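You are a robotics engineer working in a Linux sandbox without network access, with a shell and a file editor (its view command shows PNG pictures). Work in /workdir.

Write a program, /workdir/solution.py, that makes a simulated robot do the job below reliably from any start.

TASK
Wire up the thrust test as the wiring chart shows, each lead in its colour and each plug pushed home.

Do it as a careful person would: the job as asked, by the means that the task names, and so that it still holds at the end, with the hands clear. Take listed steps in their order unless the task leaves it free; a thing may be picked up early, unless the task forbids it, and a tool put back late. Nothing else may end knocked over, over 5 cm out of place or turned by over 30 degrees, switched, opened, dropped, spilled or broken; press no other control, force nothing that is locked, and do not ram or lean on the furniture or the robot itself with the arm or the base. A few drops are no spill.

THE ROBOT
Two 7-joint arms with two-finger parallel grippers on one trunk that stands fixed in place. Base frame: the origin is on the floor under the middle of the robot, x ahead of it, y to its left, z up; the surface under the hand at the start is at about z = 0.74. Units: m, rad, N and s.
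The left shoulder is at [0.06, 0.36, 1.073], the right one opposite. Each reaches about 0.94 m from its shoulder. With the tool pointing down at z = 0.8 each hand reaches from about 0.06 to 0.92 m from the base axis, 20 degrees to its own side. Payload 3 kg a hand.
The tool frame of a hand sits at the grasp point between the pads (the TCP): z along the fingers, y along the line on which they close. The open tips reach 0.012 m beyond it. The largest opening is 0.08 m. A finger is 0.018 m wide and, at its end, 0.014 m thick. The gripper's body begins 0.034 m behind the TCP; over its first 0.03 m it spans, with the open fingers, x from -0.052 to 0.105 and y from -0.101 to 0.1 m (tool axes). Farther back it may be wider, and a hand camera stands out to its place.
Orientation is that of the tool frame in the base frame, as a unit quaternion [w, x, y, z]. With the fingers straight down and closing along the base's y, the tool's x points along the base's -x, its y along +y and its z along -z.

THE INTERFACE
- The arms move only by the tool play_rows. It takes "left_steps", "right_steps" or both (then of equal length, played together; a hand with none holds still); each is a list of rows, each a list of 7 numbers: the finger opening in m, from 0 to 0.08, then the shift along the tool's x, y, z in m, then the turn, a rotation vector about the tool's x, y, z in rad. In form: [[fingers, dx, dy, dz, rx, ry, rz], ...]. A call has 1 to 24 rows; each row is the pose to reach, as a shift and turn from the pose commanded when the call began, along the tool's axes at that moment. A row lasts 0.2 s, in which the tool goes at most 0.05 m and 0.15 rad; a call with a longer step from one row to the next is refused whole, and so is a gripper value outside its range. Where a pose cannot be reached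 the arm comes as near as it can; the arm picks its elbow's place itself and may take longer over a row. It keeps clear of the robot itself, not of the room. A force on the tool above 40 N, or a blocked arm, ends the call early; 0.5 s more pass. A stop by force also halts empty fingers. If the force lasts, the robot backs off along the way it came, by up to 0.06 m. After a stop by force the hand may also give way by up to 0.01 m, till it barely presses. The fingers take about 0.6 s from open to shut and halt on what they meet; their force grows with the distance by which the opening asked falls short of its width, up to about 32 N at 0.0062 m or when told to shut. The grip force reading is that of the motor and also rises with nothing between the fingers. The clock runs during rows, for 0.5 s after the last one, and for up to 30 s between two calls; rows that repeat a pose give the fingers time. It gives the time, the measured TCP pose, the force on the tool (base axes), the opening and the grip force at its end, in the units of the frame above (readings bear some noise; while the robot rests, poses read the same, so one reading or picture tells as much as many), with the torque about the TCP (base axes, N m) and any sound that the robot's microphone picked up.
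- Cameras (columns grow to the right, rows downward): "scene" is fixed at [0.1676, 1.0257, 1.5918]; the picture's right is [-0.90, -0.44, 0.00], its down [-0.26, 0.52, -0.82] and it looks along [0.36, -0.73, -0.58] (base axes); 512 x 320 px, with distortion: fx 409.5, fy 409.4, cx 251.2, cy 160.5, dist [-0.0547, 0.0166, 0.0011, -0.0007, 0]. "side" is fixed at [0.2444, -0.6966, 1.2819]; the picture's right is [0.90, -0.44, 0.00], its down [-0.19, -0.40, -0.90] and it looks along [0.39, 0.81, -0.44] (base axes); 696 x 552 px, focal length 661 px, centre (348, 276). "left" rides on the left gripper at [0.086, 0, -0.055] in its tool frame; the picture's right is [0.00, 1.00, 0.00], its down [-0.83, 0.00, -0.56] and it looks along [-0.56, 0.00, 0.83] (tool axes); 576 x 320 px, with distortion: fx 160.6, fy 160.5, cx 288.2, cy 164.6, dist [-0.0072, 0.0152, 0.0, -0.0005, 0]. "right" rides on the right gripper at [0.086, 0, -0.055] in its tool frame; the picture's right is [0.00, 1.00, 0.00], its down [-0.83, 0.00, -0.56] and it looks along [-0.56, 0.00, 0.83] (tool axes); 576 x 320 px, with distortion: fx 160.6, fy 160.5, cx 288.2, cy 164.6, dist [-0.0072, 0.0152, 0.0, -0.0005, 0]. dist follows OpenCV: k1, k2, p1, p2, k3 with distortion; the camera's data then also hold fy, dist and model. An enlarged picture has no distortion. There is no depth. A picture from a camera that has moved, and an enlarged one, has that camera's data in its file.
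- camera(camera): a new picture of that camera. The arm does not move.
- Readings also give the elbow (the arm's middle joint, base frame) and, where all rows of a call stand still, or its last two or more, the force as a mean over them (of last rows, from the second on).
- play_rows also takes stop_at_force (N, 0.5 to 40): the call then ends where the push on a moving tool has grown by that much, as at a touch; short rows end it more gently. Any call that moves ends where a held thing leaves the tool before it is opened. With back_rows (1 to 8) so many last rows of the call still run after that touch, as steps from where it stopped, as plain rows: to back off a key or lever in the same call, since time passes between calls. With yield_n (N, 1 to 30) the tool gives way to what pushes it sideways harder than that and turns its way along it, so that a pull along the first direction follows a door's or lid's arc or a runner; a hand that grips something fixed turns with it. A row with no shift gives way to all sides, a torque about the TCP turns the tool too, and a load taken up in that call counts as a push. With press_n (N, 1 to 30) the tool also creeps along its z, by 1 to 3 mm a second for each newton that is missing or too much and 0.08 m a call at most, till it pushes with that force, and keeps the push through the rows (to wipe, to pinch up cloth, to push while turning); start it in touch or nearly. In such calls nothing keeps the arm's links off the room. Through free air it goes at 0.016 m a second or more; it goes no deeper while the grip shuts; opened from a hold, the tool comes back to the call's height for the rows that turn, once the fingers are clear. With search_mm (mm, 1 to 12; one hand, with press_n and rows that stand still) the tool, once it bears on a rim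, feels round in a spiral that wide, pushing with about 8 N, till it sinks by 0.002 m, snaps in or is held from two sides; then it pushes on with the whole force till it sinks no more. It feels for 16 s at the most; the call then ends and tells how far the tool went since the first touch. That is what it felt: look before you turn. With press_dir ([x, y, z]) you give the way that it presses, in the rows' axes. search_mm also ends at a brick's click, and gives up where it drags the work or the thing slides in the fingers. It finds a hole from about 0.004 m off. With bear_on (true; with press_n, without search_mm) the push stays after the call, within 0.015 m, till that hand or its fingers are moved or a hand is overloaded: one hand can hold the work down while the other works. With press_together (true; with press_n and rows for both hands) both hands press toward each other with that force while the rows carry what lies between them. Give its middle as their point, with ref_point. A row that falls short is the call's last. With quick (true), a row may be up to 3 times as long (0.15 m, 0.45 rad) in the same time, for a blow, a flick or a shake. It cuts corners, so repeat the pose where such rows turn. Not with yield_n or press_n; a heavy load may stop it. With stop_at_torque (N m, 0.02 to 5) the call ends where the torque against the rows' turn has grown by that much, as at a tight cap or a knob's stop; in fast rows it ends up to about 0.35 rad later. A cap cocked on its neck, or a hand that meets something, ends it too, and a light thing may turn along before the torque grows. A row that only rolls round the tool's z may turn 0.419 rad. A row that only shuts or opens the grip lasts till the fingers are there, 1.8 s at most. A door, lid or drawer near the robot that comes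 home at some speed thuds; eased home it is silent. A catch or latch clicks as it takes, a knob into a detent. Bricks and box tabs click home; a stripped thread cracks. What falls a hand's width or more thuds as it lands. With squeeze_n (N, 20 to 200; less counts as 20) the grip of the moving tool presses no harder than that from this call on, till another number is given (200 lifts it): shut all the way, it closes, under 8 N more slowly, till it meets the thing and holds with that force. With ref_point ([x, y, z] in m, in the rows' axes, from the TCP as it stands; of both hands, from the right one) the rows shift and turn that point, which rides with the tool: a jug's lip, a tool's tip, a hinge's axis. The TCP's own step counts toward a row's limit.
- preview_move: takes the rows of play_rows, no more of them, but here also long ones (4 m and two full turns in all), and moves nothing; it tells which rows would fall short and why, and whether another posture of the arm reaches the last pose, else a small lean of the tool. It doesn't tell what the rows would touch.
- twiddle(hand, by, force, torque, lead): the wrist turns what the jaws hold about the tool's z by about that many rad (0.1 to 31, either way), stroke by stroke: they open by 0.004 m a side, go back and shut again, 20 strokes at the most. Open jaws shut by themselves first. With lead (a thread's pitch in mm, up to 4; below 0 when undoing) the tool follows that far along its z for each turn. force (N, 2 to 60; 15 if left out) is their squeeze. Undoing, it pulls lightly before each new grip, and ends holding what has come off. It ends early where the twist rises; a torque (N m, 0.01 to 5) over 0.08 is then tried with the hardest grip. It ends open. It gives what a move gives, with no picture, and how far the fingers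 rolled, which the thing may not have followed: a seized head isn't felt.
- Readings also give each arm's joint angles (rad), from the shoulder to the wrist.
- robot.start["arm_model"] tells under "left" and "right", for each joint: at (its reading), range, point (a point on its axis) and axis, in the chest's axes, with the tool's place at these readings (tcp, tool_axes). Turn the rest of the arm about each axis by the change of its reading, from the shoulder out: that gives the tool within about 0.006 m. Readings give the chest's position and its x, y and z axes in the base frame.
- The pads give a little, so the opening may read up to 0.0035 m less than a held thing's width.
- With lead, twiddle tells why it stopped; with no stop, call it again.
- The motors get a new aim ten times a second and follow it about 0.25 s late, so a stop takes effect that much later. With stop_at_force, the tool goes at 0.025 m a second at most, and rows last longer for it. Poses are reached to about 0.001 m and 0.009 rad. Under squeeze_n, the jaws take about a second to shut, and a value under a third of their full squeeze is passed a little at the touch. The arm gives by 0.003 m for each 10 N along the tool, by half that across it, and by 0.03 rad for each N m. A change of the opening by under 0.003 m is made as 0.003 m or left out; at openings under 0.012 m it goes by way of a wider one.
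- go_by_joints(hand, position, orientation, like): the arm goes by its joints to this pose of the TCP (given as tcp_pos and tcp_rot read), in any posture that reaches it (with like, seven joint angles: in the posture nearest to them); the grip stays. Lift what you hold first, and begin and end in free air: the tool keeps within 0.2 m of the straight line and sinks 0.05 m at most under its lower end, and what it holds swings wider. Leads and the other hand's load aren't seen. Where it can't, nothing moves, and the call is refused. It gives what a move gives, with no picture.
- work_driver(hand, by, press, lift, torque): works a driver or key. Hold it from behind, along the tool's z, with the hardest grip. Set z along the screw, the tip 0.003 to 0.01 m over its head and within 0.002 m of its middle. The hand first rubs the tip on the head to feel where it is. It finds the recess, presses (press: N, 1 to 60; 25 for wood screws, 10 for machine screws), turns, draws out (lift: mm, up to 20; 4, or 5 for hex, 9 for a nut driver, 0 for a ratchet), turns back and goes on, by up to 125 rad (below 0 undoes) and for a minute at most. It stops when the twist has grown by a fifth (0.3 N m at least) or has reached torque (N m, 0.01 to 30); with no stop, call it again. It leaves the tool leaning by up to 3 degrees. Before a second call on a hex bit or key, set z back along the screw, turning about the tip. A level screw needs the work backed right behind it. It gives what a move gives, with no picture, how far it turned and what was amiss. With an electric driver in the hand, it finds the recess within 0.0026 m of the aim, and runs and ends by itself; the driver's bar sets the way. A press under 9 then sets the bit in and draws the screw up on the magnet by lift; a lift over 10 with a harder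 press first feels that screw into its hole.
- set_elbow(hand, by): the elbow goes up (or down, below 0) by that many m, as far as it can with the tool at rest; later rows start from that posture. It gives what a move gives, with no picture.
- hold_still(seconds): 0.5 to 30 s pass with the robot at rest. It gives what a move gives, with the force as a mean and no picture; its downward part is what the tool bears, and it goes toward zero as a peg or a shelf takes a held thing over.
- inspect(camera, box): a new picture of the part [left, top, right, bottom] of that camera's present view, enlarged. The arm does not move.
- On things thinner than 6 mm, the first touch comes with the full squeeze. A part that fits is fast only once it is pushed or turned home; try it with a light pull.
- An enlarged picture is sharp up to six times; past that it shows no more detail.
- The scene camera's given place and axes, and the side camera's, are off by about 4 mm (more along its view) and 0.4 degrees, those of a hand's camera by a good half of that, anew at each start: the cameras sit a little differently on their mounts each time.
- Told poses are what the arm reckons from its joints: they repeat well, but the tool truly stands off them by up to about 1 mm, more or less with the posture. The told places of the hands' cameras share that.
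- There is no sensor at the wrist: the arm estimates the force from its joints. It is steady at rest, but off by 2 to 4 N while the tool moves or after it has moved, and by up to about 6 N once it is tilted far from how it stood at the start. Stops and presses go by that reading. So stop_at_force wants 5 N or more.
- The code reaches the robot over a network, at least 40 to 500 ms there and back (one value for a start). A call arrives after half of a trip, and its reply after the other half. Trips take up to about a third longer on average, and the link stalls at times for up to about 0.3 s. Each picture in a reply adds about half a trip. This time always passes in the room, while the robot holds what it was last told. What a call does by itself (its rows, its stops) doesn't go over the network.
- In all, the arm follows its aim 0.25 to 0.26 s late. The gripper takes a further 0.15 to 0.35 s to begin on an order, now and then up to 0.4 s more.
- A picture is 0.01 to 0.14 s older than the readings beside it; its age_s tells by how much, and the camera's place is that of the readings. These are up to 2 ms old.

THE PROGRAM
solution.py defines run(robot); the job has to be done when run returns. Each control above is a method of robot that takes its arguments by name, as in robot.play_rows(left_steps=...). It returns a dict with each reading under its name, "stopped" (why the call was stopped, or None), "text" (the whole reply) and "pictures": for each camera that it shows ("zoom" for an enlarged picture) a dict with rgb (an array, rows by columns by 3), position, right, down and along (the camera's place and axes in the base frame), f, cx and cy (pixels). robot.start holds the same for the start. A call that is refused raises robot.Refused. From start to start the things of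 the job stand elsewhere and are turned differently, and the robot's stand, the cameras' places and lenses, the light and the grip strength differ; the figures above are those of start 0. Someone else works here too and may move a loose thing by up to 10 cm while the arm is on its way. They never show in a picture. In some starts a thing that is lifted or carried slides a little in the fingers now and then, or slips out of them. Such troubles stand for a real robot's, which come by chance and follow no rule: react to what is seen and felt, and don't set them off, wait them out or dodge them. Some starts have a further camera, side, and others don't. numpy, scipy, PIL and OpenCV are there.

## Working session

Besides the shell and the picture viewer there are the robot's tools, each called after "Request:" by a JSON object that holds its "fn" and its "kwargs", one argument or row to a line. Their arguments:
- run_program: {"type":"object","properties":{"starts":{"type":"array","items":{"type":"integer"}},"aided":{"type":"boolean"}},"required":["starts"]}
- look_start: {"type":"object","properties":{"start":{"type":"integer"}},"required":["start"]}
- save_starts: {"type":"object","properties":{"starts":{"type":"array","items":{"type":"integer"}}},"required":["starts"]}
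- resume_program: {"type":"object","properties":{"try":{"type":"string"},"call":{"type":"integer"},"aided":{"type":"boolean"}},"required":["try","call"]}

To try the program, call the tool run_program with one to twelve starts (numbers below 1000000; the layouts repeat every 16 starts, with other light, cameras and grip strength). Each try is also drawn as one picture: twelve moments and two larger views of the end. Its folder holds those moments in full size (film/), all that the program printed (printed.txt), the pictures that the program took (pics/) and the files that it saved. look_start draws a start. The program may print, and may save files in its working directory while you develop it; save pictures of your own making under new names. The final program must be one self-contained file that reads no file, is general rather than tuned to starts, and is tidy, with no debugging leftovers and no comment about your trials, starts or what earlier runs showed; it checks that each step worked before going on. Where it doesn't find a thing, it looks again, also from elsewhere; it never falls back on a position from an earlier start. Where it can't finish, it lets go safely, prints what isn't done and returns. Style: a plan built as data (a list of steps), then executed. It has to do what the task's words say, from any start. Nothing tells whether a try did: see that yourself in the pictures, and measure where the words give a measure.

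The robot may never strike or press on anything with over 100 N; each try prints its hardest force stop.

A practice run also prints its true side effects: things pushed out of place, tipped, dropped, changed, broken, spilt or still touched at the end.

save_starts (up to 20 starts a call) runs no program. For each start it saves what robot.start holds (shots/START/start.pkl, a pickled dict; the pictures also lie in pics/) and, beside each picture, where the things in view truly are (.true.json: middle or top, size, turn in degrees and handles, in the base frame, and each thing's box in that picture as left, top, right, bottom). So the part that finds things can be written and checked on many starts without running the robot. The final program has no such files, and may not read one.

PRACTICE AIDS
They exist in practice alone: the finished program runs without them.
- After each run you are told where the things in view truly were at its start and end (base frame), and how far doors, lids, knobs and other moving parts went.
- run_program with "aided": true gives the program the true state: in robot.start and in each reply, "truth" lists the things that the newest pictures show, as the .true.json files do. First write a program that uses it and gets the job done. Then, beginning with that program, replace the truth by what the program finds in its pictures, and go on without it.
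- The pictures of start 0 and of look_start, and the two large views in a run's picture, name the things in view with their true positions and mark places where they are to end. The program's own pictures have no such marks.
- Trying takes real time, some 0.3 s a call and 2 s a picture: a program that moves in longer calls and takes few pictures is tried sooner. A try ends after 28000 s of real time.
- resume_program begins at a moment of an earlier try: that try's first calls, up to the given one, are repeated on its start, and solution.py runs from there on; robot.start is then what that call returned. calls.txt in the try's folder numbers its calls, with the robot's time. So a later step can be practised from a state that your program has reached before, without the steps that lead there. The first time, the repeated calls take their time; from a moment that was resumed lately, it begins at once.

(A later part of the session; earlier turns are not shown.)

Request:
{"fn": "resume_program", "kwargs": {
  "try": "022_start84",
  "call": 648
}}

```text
start 84: the program ran to its end; ended at 1430 s after 11 calls; force stops 0; side effects: none; picture: runs/028_start84/film.png
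truly, at the start (base frame, m): black lead middle [0.629, 0.33, 0.743]; black plug middle [0.724, 0.35, 0.746], turned -94.0 degrees; black plug middle [0.72, 0.298, 0.746], turned -94.0 degrees; green lead middle [0.597, 0.189, 0.742]; green plug middle [0.688, 0.245, 0.746], turned -73.0 degrees; green plug middle [0.704, 0.195, 0.746], turned -73.0 degrees; red lead middle [0.664, 0.104, 0.743]; red plug middle [0.761, 0.112, 0.746], turned -101.0 degrees; red plug middle [0.751, 0.061, 0.746], turned -101.0 degrees; yellow lead middle [0.641, -0.009, 0.742]; yellow plug middle [0.742, 0.007, 0.746], turned -96.0 degrees; yellow plug middle [0.736, -0.045, 0.746], turned -96.0 degrees; white lead middle [0.627, -0.122, 0.743]; white plug middle [0.735, -0.087, 0.746], turned -81.0 degrees; white plug middle [0.741, -0.132, 0.746], turned -92.0 degrees; blue lead middle [0.611, -0.142, 0.745]
truly, at the end (base frame, m): black lead middle [0.713, 0.217, 0.761]; black plug middle [0.8, 0.284, 0.78], turned -90.0 degrees; black plug middle [0.8, 0.16, 0.78], turned -90.0 degrees; green lead middle [0.673, -0.077, 0.752]; green plug middle [0.629, 0.091, 0.747], turned 9.0 degrees; green plug middle [0.8, -0.171, 0.78], turned -91.0 degrees; red lead middle [0.713, 0.269, 0.762]; red plug middle [0.8, 0.326, 0.78], turned -90.0 degrees; red plug middle [0.8, 0.203, 0.78], turned -90.0 degrees; yellow lead middle [0.72, 0.013, 0.764]; yellow plug middle [0.8, 0.117, 0.78], turned -91.0 degrees; yellow plug middle [0.8, -0.085, 0.78], turned -90.0 degrees; white lead middle [0.722, -0.154, 0.765]; white plug middle [0.798, -0.013, 0.78], turned -89.0 degrees; white plug middle [0.798, -0.298, 0.78], turned -90.0 degrees; blue lead middle [0.735, -0.057, 0.771]
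   push 13.4 [-7. -2.  0.]  False
   push 11.0 [-7. -1. -1.]  False
   push 9.1 [-11.  -3.  -1.]  False
   push 8.2 [-16.  -3.  -0.]  False
   push 7.1 [-20.  -3.  -1.]  False
   push 3.6 [-18.  -1.  -1.] snap False
   push 3.2 [-27.  -3.  -0.] snap False
{0: 2}
```

Request:
{"fn": "resume_program", "kwargs": {
  "try": "022_start74",
  "call": 266
}}

```text
start 74: the program ran to its end; ended at 532 s after 9 calls; force stops 0; side effects: none; picture: runs/029_start74/film.png
truly, at the start (base frame, m): black lead middle [0.6, 0.328, 0.743]; black plug middle [0.678, 0.385, 0.746], turned -69.0 degrees; black plug middle [0.697, 0.337, 0.746], turned -69.0 degrees; green lead middle [0.514, 0.206, 0.742]; green plug middle [0.601, 0.269, 0.746], turned -68.0 degrees; green plug middle [0.62, 0.22, 0.746], turned -68.0 degrees; red lead middle [0.555, 0.116, 0.743]; red plug middle [0.644, 0.156, 0.746], turned -80.0 degrees; red plug middle [0.644, 0.129, 0.747], turned -60.0 degrees; yellow lead middle [0.623, 0.063, 0.745]; yellow plug middle [0.722, 0.059, 0.746], turned -104.0 degrees; yellow plug middle [0.711, 0.008, 0.746], turned -111.0 degrees; white lead middle [0.523, -0.062, 0.742]; white plug middle [0.639, -0.041, 0.746], turned -85.0 degrees; white plug middle [0.628, -0.056, 0.746], turned -77.0 degrees; blue lead middle [0.572, -0.129, 0.743]
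truly, at the end (base frame, m): black lead middle [0.491, 0.367, 0.743]; black plug middle [0.576, 0.401, 0.747], turned -93.0 degrees; black plug middle [0.592, 0.333, 0.747], turned -93.0 degrees; green lead middle [0.514, 0.206, 0.742]; green plug middle [0.601, 0.269, 0.746], turned -68.0 degrees; green plug middle [0.62, 0.22, 0.746], turned -68.0 degrees; red lead middle [0.501, 0.148, 0.746]; red plug middle [0.591, 0.163, 0.747], turned -103.0 degrees; red plug middle [0.596, 0.119, 0.747], turned -93.0 degrees; yellow lead middle [0.469, 0.07, 0.744]; yellow plug middle [0.545, 0.107, 0.747], turned -109.0 degrees; yellow plug middle [0.574, -0.006, 0.747], turned -118.0 degrees; white lead middle [0.598, -0.199, 0.754]; white plug middle [0.598, -0.046, 0.747], turned -25.0 degrees; white plug middle [0.748, -0.249, 0.78], turned -90.0 degrees; blue lead middle [0.504, -0.173, 0.743]
   push 13.9 [-10.   1.   3.]  False
   push 13.8 [-18.   1.   4.]  False
   push 11.3 [-21.   1.   2.]  False
   push 8.8 [-20.   1.   1.] snap False
   push 8.7 [-30.   1.   2.] snap False
{0: 2}
```

```bash
cd /workdir && cp -r src src_v6 && cat build.sh && bash build.sh && wc -l solution.py && awk 'length>120{print FILENAME": "FNR": "length}' solution.py && grep -n "dev" solution.py | head; ls runs | tail -5; free -m; ps aux --sort=-%cpu | head -5
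```

```text
cd /workdir
if [ $# -gt 0 ]; then cat src/[a-y]_*.py "$@" > solution.py; else cat src/[a-y]_*.py | grep -v '# dev$' > solution.py; fi
python3 -m py_compile solution.py
1749 solution.py
025_start74
026_start84
027_start74
028_start84
029_start74
               total        used        free      shared  buff/cache   available
Mem:            3984         402        3505          13         331        3582
Swap:              0           0           0
USER       PID %CPU %MEM    VSZ   RSS TTY      STAT START   TIME COMMAND
root         1  0.3  0.3  66048 14208 ?        S<Ll Dec30   5:01 /process_api --firecracker-init --addr 0.0.0.0:2024 --max-ws-buffer-size 32768 --block-local-connections --log-vsock-port 5002 --control-vsock-port 5001 --listen-vsock-port 2024 --tcp-readiness-only --auth-required
root     11314  0.1  0.0      0     0 ?        I    16:51   0:05 [kdamond.0]
root     11013  0.0  0.0      0     0 ?        I    15:17   0:01 [kworker/0:2-virtio_vsock]
```

```bash
cd /workdir && cat src/e_job.py
```

```text
# ---------------------------------------------------------------- taking hold

LEAN, LEAST_LEAN = 22, 18
PLUG_OPENING, CABLE_OPENING = 0.023, 0.015
STAGING_GAP, LANE = 0.16, 0.11
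CLEAR_GAP = 0.085  # From this far out, a held plug's pin rises past the plugs in the sockets.
CARRY_HEIGHT = TABLE + 0.105
CABLE_LENGTHS = SHORTEST_CABLE, LONGEST_CABLE = 0.27, 0.37


@dataclass
class Grip:
    """A way to take a lead, `behind` a plug's shoulder: leaning to plug it in, or upright to move it."""
    hand: Hand
    point: np.ndarray
    forward: float
    yaw: float
    lean: float
    behind: float

    @classmethod
    def of_plug(cls, hand, plug, turn, lean, behind):
        forward = heading(plug.axis)
        return cls(hand, plug.behind(behind), forward, forward + turn, lean, behind)

    @property
    def on_plug(self):
        return self.behind < BODY

    @property
    def skew(self):
        """The angle between the pads and the lead."""
        return wrap(2 * (self.yaw - self.forward)) / 2

    @property
    def opening(self):
        if self.behind < 0:
            return 0.012
        if not self.on_plug:
            return CABLE_OPENING + 0.00025 * abs(self.skew)
        return PLUG_OPENING if self.lean else 0.02

    @property
    def widths(self):
        """Between which widths the fingers stop if they hold what they should."""
        if self.on_plug:
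            return 0.0095 if self.lean else 0.0015, 0.0138
        return -1.0 if self.lean else 0.0006, 0.009 if self.behind < BODY + 2 * SLEEVE else 0.0048

    @property
    def tip_height(self):
        """Upright fingers still hold a plug when they stay above the cables that lie flat beside it."""
        if not self.on_plug:
            return 0.0
        return 0.0006 if self.lean else 0.0036

    @property
    def rot(self):
        return attitude(self.yaw, self.lean)

    @property
    def pos(self):
        lean = np.radians(self.lean)
        lowest = TABLE + 0.012 * np.cos(lean) + 0.009 * np.sin(abs(lean)) + self.tip_height
        z = max(lowest, self.point[2] + 0.005)
        return np.r_[self.point[:2], z] - direction(self.yaw) * (z - self.point[2]) * np.tan(lean)

    def moved(self, point, turn):
        """The same hold, brought to another point on the table and turned."""
        return Grip(self.hand, np.r_[point[:2], TABLE], self.forward + turn, self.yaw + turn, self.lean, self.behind)

    def clutter(self, survey, kind):
        """The area in square millimetres that other things take where the fingers, and a plug, need room."""
        half = self.opening / 2 + 0.0155
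        along, aside = np.mgrid[-0.012:0.017:0.0015, -half:half:0.0015]
        pads = self.forward + self.skew
        offsets = along[..., None] * direction(pads) + aside[..., None] * direction(pads + 90)
        points = self.point + offsets
        ahead, off = offsets @ direction(self.forward), np.abs(offsets @ direction(self.forward + 90))
        own = off < (0.011 if self.on_plug else 0.007)
        own_pin = (off < 0.0045) & (ahead > self.behind - 0.003)
        needed = (along < 0.012) | (own & (self.lean > 0))
        flat = 0.1 if self.tip_height > CABLE_RADIUS else 1.0
        taken = [(survey.read(survey.maps[other], points) > 0.45) * ~(own & (other in shades_of(kind)))
                 * np.maximum(survey.read(survey.tall[other], points), flat) for other in KINDS]
        return float(np.sum(np.max(taken + [survey.read(survey.pins, points)], 0)[needed & ~own_pin])) * 1.5 ** 2


@dataclass
class End:
    """A loose end of a lead: its plug, seen or guessed, and the cable behind it."""
    plug: Plug
    cable: np.ndarray
    seen: bool = True

    def grips(self, hand, index, skews=(0,)):
        """Upright holds on a point of the cable, from either side."""
        near = self.cable[index - 2:index + 3]
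        forward = heading(near[0] - near[-1])
        grips = [Grip(hand, near.mean(0), forward, forward + turn + skew, 0, BODY + SLEEVE + index * STRIDE)
                 for turn in (0, 180) for skew in skews]
        return sorted(grips, key=lambda grip: abs(wrap(grip.yaw + 30 * hand.arm.sign)))

    @property
    def side(self):
        """1 if the cable bends as from the left end of a U that opens toward the instruments, else -1."""
        steps = np.diff(self.cable, axis=0)
        return 1 if np.sum(np.cross(steps[:-1], steps[1:]) @ Z) >= 0 else -1

    def crosses(self, other):
        """Whether the two legs of a lead cross before they meet in its bend."""
        return np.linalg.norm(self.cable[:30, None, :2] - other.cable[:30, :2], axis=-1).min() < 0.005

    def overlaid(self, survey, kind):
        """At how many points another lead lies across this end."""
        others = np.max([survey.maps[other] for other in KINDS if other not in shades_of(kind)], 0)
        return np.sum(survey.read(cv2.dilate(others, disc(1)), np.r_[self.plug.back, self.cable[:45]]) > 0.6)

    def clearance(self, survey, kind):
        """A map of the distance to the nearest thing on the table other than this end."""
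        own = np.zeros(survey.shape, np.uint8)
        line = np.r_[[self.plug.behind(-PIN)], self.cable[:25]]
        cv2.polylines(own, [np.int32(survey.cells(line))], False, 1, int(0.018 / survey.RES))
        taken = np.any([(survey.maps[other] > 0.45) & ~((own > 0) & (other in shades_of(kind))) for other in KINDS], 0)
        return ndimage.distance_transform_edt(~taken) * survey.RES


def spread(places, least):
    """Places on a line, moved apart as little as will leave them `least` from each other."""
    order = np.argsort(places)
    places = np.array(places, float)
    for _ in range(50):
        for low, high in zip(order, order[1:]):
            places[[low, high]] += max(0.0, least - places[high] + places[low]) * np.array([-0.5, 0.5])
    return places


# ---------------------------------------------------------------- the job

STARTED, CLICKED, HOME = range(3)
ARM_GIVE = 0.0003  # Metres for each newton from the side.
ARM_SAG = 0.0004  # How far the hand tends to sink in each stage of a push.


class Job:
    """The steps of the wiring, and what they have found out."""

    def __init__(self, robot):
        self.left, self.right = self.hands = [Hand(robot, "left"), Hand(robot, "right")]
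        self.parked = set()
        self.attempt = 0
        self.bench, self.chart, self.aims = None, None, {hand: {} for hand in self.hands}
        self.last_seen, self.lanes, self.lengths, self.white_above = {}, {}, {}, {}
        self.plugged, self.verified = {}, set()
        self.missed_at, self.laid_at, self.untangled = [], [], []
        self.held = None

    # ---- moving and looking

    @property
    def elsewhere(self):
        """How far to the side a step looks from when it is tried again."""
        return (0.0, 0.03, -0.03, 0.06, -0.06)[self.attempt % 5]

    def park(self, hand):
        if hand not in self.parked:
            hand.travel(np.array([0.42, 0.5 * hand.arm.sign, 1.05]), attitude(0, 0))
            self.parked.add(hand)

    def use(self, hand):
        self.park(self.right if hand is self.left else self.left)
        self.parked.discard(hand)
        return hand

    def hands_for(self, point):
        """First the hand that is at work, unless the place lies well on the other one's side."""
        return sorted(self.hands, key=lambda hand: -point[1] * hand.arm.sign - (0 if hand in self.parked else 0.2))

    def sight(self, hand, point, zoom):
        return Sight(hand.look(point, zoom), hand, self.bench)

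    def survey(self, hand, centre, height=0.32):
        """Looks at the table around a place from three sides."""
        self.use(hand)
        sights = []
        for back, aside in ((0.12, 0.24), (0.45, 0.0), (0.12, -0.24)):
            rot = attitude(self.bench.yaw, np.degrees(np.arctan(back)) - 19)
            pos = centre + height * (Z - back * self.bench.inward + aside * self.bench.leftward) - rot @ CAMERA_AT
            if sights:
                hand.go((pos, rot))
            else:
                hand.travel(pos, rot)
            sights.append(self.sight(hand, centre, 1.8))
        survey = Survey(sights, centre, (1.25 * height, 1.5 * height))
        for colour in self.last_seen:
            plugs = self.loose_plugs(survey, colour) if colour in KINDS else []
            if len(plugs) == len(self.open_sockets(colour)) == 2:
                self.last_seen[colour] = (plugs[0].middle + plugs[1].middle) / 2
        return survey

    # ---- getting to know the bench

    def calibrate(self, side):
        hand = self.use(getattr(self, side))
        pos = np.array([0.55, 0.25 * hand.arm.sign + 3 * self.elsewhere, 1.0])
        hand.travel(pos, attitude(0, -10 + 5 * self.attempt))
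        hand.mount_error = np.zeros(3)
        view = hand.look(hand.pos, 2.5)
        hand.mount_error = measure_mount(view, hand.width)
        view.pos = view.pos + view.tool_rot @ hand.mount_error
        hand.white = finger_white(view, hand.width)

    def find_instruments(self):
        views = []
        for hand in self.hands:
            pos = np.array([0.55 + self.elsewhere, 0.05 + 0.2 * hand.arm.sign + self.elsewhere, FREE_HEIGHT])
            self.use(hand).travel(pos, attitude(0, 25))
            views += [hand.look([0.79, pos[1] + aside, TABLE + SOCKET_HEIGHT], 3) for aside in (-0.11, 0.11)]
        self.bench = Bench(*find_socket_row(views))

    def measure_sockets(self, side):
        """Sees from close by, as this arm reckons them, the sockets that it reaches."""
        hand, bench = self.use(getattr(self, side)), self.bench
        rot = attitude(bench.yaw, 25)
        near = [k for k, socket in enumerate(bench.sockets) if socket[1] * hand.arm.sign > -0.07]
        first, last = bench.left(bench.sockets[[near[0], near[-1]]])
        sightings = []
        for count, left in enumerate(np.linspace(first - 0.02, last + 0.02, 6 + self.attempt)):
            pos = bench.place(0.075, left + self.elsewhere / 2, CARRY_HEIGHT)
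            if not count:
                hand.travel(np.r_[pos[:2], FREE_HEIGHT], rot)
            hand.go((pos, rot))
            view = hand.look(bench.place(0, left, TABLE + SOCKET_HEIGHT), 2)
            rings = [(k, find_ring(view, socket, bench.yaw)) for k, socket in enumerate(bench.sockets)
                     if abs(bench.left(socket) - left) < 0.11]
            sightings += [(k, view, pixel) for k, pixel in rings if pixel is not None]
        for _ in range(2):
            for own in np.split(np.arange(len(SOCKETS)), np.cumsum([len(labels) for _, labels, _ in INSTRUMENTS])[:-1]):
                if any(k in near for k in own):
                    places = fit_instrument([(k - own[0], view, pixel) for k, view, pixel in sightings if k in own],
                                            bench.sockets[own], bench.yaw)
                    self.aims[hand].update({k: place for k, place in zip(own, places) if k in near})
                    bench.sockets[own] = places
            measured = [k for aims in self.aims.values() for k in aims]
            bench.yaw = heading(bench.sockets[min(measured)] - bench.sockets[max(measured)]) - 90

    def study_chart(self):
        hand = self.use(self.hands_for(self.bench.sockets.mean(0))[self.attempt % 2])
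        hand.travel(self.bench.place(0.17, self.elsewhere, 1.2 + self.elsewhere), attitude(self.bench.yaw, 45))
        self.chart = read_chart(hand.look(self.bench.place(-0.18, 0, 1.04), 2.3))

    def learn_white(self, hand, values):
        """Sets the line between grey and white for a camera, from the whiteness of three or four plugs."""
        values = np.sort(values)
        if len(values) in (3, 4) and hand not in self.white_above:
            split = 2 if len(values) == 4 else 1 + int(np.argmax(np.diff(values)))
            grey, white = values[:split], values[split:]
            if min(1.7 * (white[0] - grey[-1]), white.mean() - grey.mean()) > 0.18 - 0.02 * self.attempt:
                self.white_above[hand] = (white.mean() + grey.mean()) / 2

    def find_leads(self):
        """Notes where each lead lies, and gives it a lane."""
        bench = self.bench
        seen, pale = {colour: [] for colour in COLOURS}, {hand: [] for hand in self.hands}
        for left in np.array([0.3, 0.1, -0.1, -0.3]) + self.elsewhere:
            hand = self.left if left > (0.0, 0.2, -0.2)[self.attempt % 3] else self.right
            survey = self.survey(hand, bench.place(0.17, left, TABLE))
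            for kind in KINDS:
                for plug in self.loose_plugs(survey, kind):
                    if kind != "pale":
                        seen[kind].append(plug.middle)
                    elif not any(plug.overlaps(other) for _, other in pale[hand]):
                        pale[hand].append((survey.whiteness(plug), plug))
        for hand, plugs in pale.items():
            self.learn_white(hand, [value for value, _ in plugs])
            print("   pale", hand.side, np.round([value for value, _ in plugs], 2))  # dev
            for value, plug in plugs if hand in self.white_above else []:
                seen["white" if value > self.white_above[hand] else "grey"].append(plug.middle)
        if not self.white_above:
            raise Setback("the white and the grey lead were not told apart")
        self.last_seen = {colour: (np.min(middles, 0) + np.max(middles, 0)) / 2
                          for colour, middles in seen.items() if middles}
        self.lanes = dict(zip(self.last_seen, spread([bench.left(place) for place in self.last_seen.values()], LANE)))

    # ---- finding a lead

    def open_sockets(self, colour):
        return [k for k in self.chart[colour] if k not in self.plugged]

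    def anchor(self, colour):
        """The lead's one plug that is in already, if there is one."""
        return next((self.bench.seated(k) for k in self.chart[colour] if k in self.plugged), None)

    def has_twin(self, colour):
        """Whether a lead of the same tint still has a loose end."""
        return any(self.open_sockets(other) for other in COLOURS
                   if other != colour and kind_of(other) == kind_of(colour))

    def loose_plugs(self, survey, kind):
        """The plugs that a survey shows on the table before the instruments, but not in a socket."""
        return [plug for plug in survey.plugs[kind] if abs(self.bench.left(plug.middle)) < 0.54
                and np.linalg.norm(self.bench.sockets - plug.shoulder, axis=1).min() > PIN]

    def ends_in(self, survey, colour, hand):
        """The loose ends of a lead that a survey shows, from left to right."""
        kind = kind_of(colour)
        fixed = [self.bench.seated(k) for k in range(len(SOCKETS))]
        plugs = self.loose_plugs(survey, kind)
        stops = [plug.behind(BODY + SLEEVE) for plug in plugs + fixed]
        ends = [End(plug, survey.trace(kind, plug, stops[:k] + stops[k + 1:])) for k, plug in enumerate(plugs)]
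        if self.has_twin(colour):
            sign = 1 if colour == "white" else -1
< truncated lines 313-594 >
...* max(0.0, CLEAR_GAP - self.bench.gap(lifted))
        return [(lifted, None), (free, None), (np.r_[free[:2], CARRY_HEIGHT], None)]

    def look_at_hold(self, hand, colour, socket, expected):
        """Brings the held plug before its socket and sees, against the table, where it sits between the fingers."""
        bench = self.bench
        pos = bench.place(0.16, self.left_before(colour, socket), TABLE + 0.072)
        way = [*self.way_up(hand), (np.r_[pos[:2], CARRY_HEIGHT], attitude(bench.yaw, 10)),
               (pos, attitude(bench.yaw, -5))]
        if not self.carry(hand, *way):
            raise Setback(f"the {colour} plug did not get to its socket")
        self.last_seen[colour] = pos
        self.tag(("hold", colour, expected.shoulder, expected.axis))  # dev
        hold = fit_hold(self.sight(hand, hand.pos + hand.rot @ expected.middle, 3.5), kind_of(colour), expected)
        self.tag("")  # dev
        if hold is None or hand.width < 0.009:
            raise Setback(f"the {colour} plug does not show between the fingers")
        return hold

    def push(self, hand, socket, farthest):
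        """Pushes in short stages, giving way sideways lest the pin bind, till the plug has clicked and stands firm."""
        inward, at_rest, relief = self.bench.inward, hand.force, np.zeros(3)
        for _ in range(14):
            hand.shift(inward * 0.003 + relief, step=0.001)
            force = (at_rest - hand.force) @ inward
            relief = ARM_GIVE * (hand.force - at_rest + inward * force) + Z * ARM_SAG * (force > 5)
            print(f"   push {(farthest - hand.told_pos) @ inward * 1000:.1f}", hand.force.round(0), "snap" * hand.clicked, bool(hand.stopped))  # dev
            if self.plugged[socket] == CLICKED and force > (20 if hand.clicked else 30):
                self.plugged[socket] = HOME
            elif hand.clicked:
                self.plugged[socket] = CLICKED
            if self.plugged[socket] == HOME or force > 34 or hand.stopped or (hand.told_pos - farthest) @ inward > 0:
                break
        self.let_go(hand)

    def enter(self, hand, colour, socket, hold):
        """Puts the held plug's pin into its socket. Gives the hand's place with the plug home; None if it missed."""
        bench = self.bench
        lean = np.degrees(np.arctan2(hold.axis[2], -hold.axis[0]))
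        rot = attitude(bench.yaw, np.clip(lean, LEAST_LEAN, 34))
        home = self.aims[hand][socket] + bench.inward * PIN / 2 - rot @ hold.behind(-PIN / 2)
        fingers = np.min((self.aims[hand][socket] - home - hand_points(0.013)[-28:] @ rot.T) @ bench.inward)
        print(f"   lean {lean:.1f} hold {np.round(hold.shoulder * 1000, 1)} fingers {fingers * 1000:.1f}")  # dev
        if not 13 < lean < 39 or fingers < 0.002:
            raise Setback(f"the {colour} plug sits askew in the fingers")
        before = home - bench.inward * (PIN + 0.005)
        if not hand.go((before + Z * 0.025 - bench.inward * 0.02, rot), (before, rot), stop_at_force=8):
            raise Setback(f"the {colour} plug met something in front of its socket")
        hand.go((before, rot), (home, rot), step=0.002, stop_at_force=7)
        print(f"   touch {(home - hand.told_pos) @ bench.inward * 1000:.1f}", hand.force.round(0), "snap" * hand.clicked)  # dev
        if (home - hand.told_pos) @ bench.inward > 0.011:
            hand.play([(hand.pos, hand.rot)] * 4, press_n=12, press_dir=(rot.T @ bench.inward).tolist(), search_mm=5)
            hand.pos, hand.rot = hand.told_pos, hand.told_rot
            print(f"   search {((home - hand.told_pos) * 1000).round(1)}", hand.force.round(0), "snap" * hand.clicked, bool(hand.stopped))  # dev
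        short = (home - hand.pos) @ bench.inward
        if short < 0.0135 and np.linalg.norm(hand.pos + bench.inward * short - home) < 0.0045 and hand.width > 0.009:
            return hand.pos + bench.inward * short
        hand.go((before - bench.inward * 0.015, rot), step=0.008)
        return None

    def carry_in(self, grip, colour, plug, socket):
        """Takes a plug to its socket and pushes it in; if it does not click, it is pushed once more from behind."""
        grip, plug = self.take(grip, colour, plug)
        hand = grip.hand
        along = unit(hand.rot.T @ direction(grip.yaw, plug.pitch) * [1, 0, 1])
        expected = Plug(hand.rot.T @ (grip.point - hand.pos) * [1, 0, 1] + along * GRIP_BEHIND, along)
        self.missed_at.append(grip.point)
        for _ in range(2):
            home = self.enter(hand, colour, socket, self.look_at_hold(hand, colour, socket, expected))
            if home is not None:
                self.missed_at.pop()
                self.plugged[socket], self.held = STARTED, None
                self.last_seen[colour] = self.bench.seated(socket).behind(0.1)
                self.push(hand, socket, home + self.bench.inward * 0.004)
                if self.plugged[socket] != HOME:
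                    self.make_sure(socket)
                return
        raise Setback(f"the {colour} plug missed {SOCKETS[socket]}")

    def pairings(self, colour, ends):
        """Which loose end may go into which socket next without crossing the lead's legs, the shortest way first."""
        sockets = self.open_sockets(colour)
        if len(ends) < len(sockets):
            ways = np.linalg.norm(self.bench.sockets[sockets] - ends[0].plug.shoulder, axis=1)
            return [(ends[0], sockets[np.argmin(ways)])]
        outward = [sign * (self.bench.sockets[k] - end.plug.shoulder) @ self.bench.leftward
                   for sign, end, k in zip((1, -1), ends, sockets)]
        return [(ends[k], sockets[k]) for k in np.argsort(outward) if outward[k] >= min(-0.02, max(outward))]

    def draw_out(self, colour):
        """For a plug that shows nowhere on the table: looks whether it is in its socket, else tows it into the open."""
        sockets = self.open_sockets(colour)
        for socket in sockets:
            self.plugged[socket] = STARTED
            self.make_sure(socket)
        if self.open_sockets(colour) == sockets:
            survey, end = self.follow(colour)
            self.rearrange(survey, colour, end, sockets[0])

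    def advance(self, colour):
        """Does the next thing for a lead: plugs in an end, or lays it where it can be taken."""
        survey, ends = self.locate(colour)
        if not ends:
            return self.draw_out(colour)
        if self.untangle(survey, colour, ends):
            return
        pairings = self.pairings(colour, ends)
        for end, socket in pairings:
            print(f"{colour} -> {socket}: gap {self.bench.gap(end.plug.shoulder):.3f} left {self.bench.left(end.plug.shoulder):.3f} yaw {heading(end.plug.axis):.0f} z {end.plug.middle[2]:.3f} clutter", Grip.of_plug(self.left, end.plug, 0, LEAN, GRIP_BEHIND).clutter(survey, kind_of(colour)))  # dev
            hands = sorted(self.hands, key=lambda hand: -hand.arm.sign * self.bench.sockets[socket, 1])
            grips = [Grip.of_plug(hand, end.plug, turn, lean, GRIP_BEHIND)
                     for turn, lean in ((0, LEAN), (-12, LEAN), (12, LEAN), (0, LEAST_LEAN))
                     for hand in hands if socket in self.aims[hand]]
            grip = next((grip for grip in grips if self.can_take(grip, survey, colour)), None)
            if grip:
                self.carry_in(grip, colour, end.plug, socket)
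                for other in ends:
                    if other is not end:
                        self.last_seen[colour] = 0.7 * other.plug.middle + 0.3 * self.bench.seated(socket).behind(0.1)
                return
        self.rearrange(survey, colour, *pairings[self.attempt % len(pairings)])

    def wire(self, colour):
        for _ in range(6):
            if self.open_sockets(colour):
                self.advance(colour)
        if self.open_sockets(colour):
            raise Setback(f"the {colour} lead is not plugged in yet")

    # ---- checking and finishing

    def stands_out(self, hand, colour, socket, aside):
        """How far the plug in a socket stands out of its place, seen from above; None if no plug shows there."""
        bench, plug = self.bench, Plug(self.aims[hand][socket], self.bench.inward)
        rot, sights = attitude(bench.yaw, 5), []
        for left in bench.left(plug.shoulder) + np.array([aside, -aside]):
            pos = bench.place(0.0, left, FREE_HEIGHT)
            if np.linalg.norm(pos - hand.pos) < 0.15:
                hand.go((pos, rot))
            else:
                hand.travel(pos, rot)
            sights.append(self.sight(hand, plug.behind(BODY), 3))
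        return fit_seat(sights, kind_of(colour), plug)

    def take_seated(self, hand, colour, socket, out, by_sleeve=False):
        """Takes a plug in a socket by its body, or by its sleeve to push on its back."""
        bench = self.bench
        behind, up = (BODY + 0.014, 0.003) if by_sleeve else (GRIP_BEHIND + 0.003, 0.0)
        point = self.aims[hand][socket] - bench.inward * (out + behind) + Z * up
        grip, _ = self.take(Grip(hand, point, bench.yaw, bench.yaw, LEAST_LEAN, behind), colour)
        self.held = None
        return grip

    def hand_at(self, socket):
        return self.use(max((hand for hand in self.hands if socket in self.aims[hand]),
                            key=lambda hand: hand.arm.sign * self.bench.sockets[socket, 1]))

    def make_sure(self, socket):
        """Looks at the plug in a socket, and pushes it again until it has clicked and shows in its place."""
        colour, hand = next(colour for colour in COLOURS if socket in self.chart[colour]), self.hand_at(socket)
        pushes, shown = 0, False
        for aside in np.roll([0.035, 0.015, 0.055, 0.025, 0.045], self.attempt):
            out = self.stands_out(hand, colour, socket, aside)
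            if out is None:
                continue
            shown = True
            if out > 0.003:
                self.plugged[socket] = min(self.plugged[socket], CLICKED)
            elif self.plugged[socket] == HOME or out < 0.0015 and pushes > 2:
                self.plugged[socket] = HOME
                self.verified.add(socket)
                return
            if pushes < 4:
                by_sleeve = (pushes + self.attempt + (self.plugged[socket] == STARTED)) % 2 == 1
                grip = self.take_seated(hand, colour, socket, out, by_sleeve)
                self.push(hand, socket, grip.pos + self.bench.inward * (out + (0.011 if by_sleeve else 0.005)))
                pushes += 1
        if not shown:
            del self.plugged[socket]

    def check(self, socket):
        """Looks at a plug that went in, unless it showed home and no lead was touched since."""
        if socket in self.plugged and socket not in self.verified:
            self.make_sure(socket)

    def unplug(self, colour, socket):
        """Pulls a plug straight out of its socket and brings it out over the table. Gives the hand that holds it."""
        bench, hand = self.bench, self.hand_at(socket)
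        out = self.stands_out(hand, colour, socket, 0.035 + self.elsewhere / 2)
        if out is None:
            raise Setback(f"the {colour} plug does not show in {SOCKETS[socket]}")
        grip = self.take_seated(hand, colour, socket, out)
        self.plugged[socket] = STARTED
        if not hand.shift(-bench.inward * (PIN + 0.012), step=0.002, stop_at_force=35) or hand.width < 0.009:
            raise Setback(f"the {colour} plug did not come out of {SOCKETS[socket]}")
        del self.plugged[socket]
        self.held = grip.moved(bench.place(0.17, self.left_before(colour, socket), TABLE), 0)
        self.last_seen[colour] = self.held.point
        self.carry(hand, *self.way_up(hand), (np.r_[self.held.pos[:2], CARRY_HEIGHT], None))
        return hand

    def start_over(self, colour):
        """Where a lead is only half in, or a plug will not go home: pulls its plugs out and lays it out anew."""
        if any(self.plugged.get(k) != HOME for k in self.chart[colour]):
            for socket in [k for k in self.chart[colour] if k in self.plugged]:
                hand = self.unplug(colour, socket)
                if self.anchor(colour):
                    self.lay_down(hand)
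                else:
                    self.lay_out(hand, colour, 1 if socket == self.chart[colour][0] else -1)

    def recover(self):
        """After a setback: lays what a hand holds back where it was taken, and lifts the hands clear."""
        if self.held:
            hand, pos = self.held.hand, self.held.pos
            if hand.width > 0.0006:
                hand.go((np.r_[hand.pos[:2], max(hand.pos[2], TABLE + 0.07)], None),
                        (np.r_[pos[:2], TABLE + 0.07], self.held.rot), stop_at_force=8)
                self.lay_down(hand)
        for hand in self.hands:
            self.let_go(hand)

    def clear(self):
        for hand in self.hands:
            self.park(hand)

    def left_undone(self):
        if not self.chart:
            return ["no lead is plugged in"]
        return [f"the {colour} plug is not home in {SOCKETS[k]}"
                for colour in COLOURS for k in self.chart[colour] if self.plugged.get(k) != HOME]
  # dev
    def tag(self, tag):  # dev
        self.left.robot.tag = tag  # dev


@dataclass
class Step:
    """A step of the job, how often it is tried, and whether the job ends if it fails."""
    action: object
    arguments: tuple = ()
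    tries: int = 3
    vital: bool = False


# Grey goes first: once it is in, any light plug that still lies loose is white.
WIRING = [
    *[Step(action, (colour,), tries) for colour in ("grey", "white", "yellow", "blue", "black", "red", "green")
      for action, tries in ((Job.wire, 4), (Job.start_over, 3), (Job.wire, 5), (Job.pull_back_beside, 2))],
    *[Step(Job.check, (socket,)) for socket in range(len(SOCKETS))],
]
PLAN = [
    *[Step(Job.calibrate, (side,), tries=5, vital=True) for side in ("right", "left")],
    Step(Job.find_instruments, tries=5, vital=True),
    *[Step(Job.measure_sockets, (side,), tries=5, vital=True) for side in ("right", "left")],
    Step(Job.study_chart, tries=8, vital=True),
    Step(Job.find_leads, tries=5, vital=True),
    *[Step(Job.pull_back, (colour,)) for colour in ("grey", "blue", "white", "yellow", "red", "green", "black")],
    *WIRING * 3,
]


def carry_out(job, step, refused):
    """Tries a step until it works or its tries are used up."""
    for job.attempt in range(step.tries):
        try:
            step.action(job, *step.arguments)
            return True
        except (Setback, ValueError, refused) as setback:
            print(f"Setback: {setback}.")
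            job.recover()
    return False


def run(robot):
    job = Job(robot)
    for step in PLAN:
        if not carry_out(job, step, robot.Refused) and step.vital:
            break
    job.clear()
    undone = job.left_undone()
    print("Not done: " + "; ".join(undone) + "." if undone else "All plugs are home.")
```

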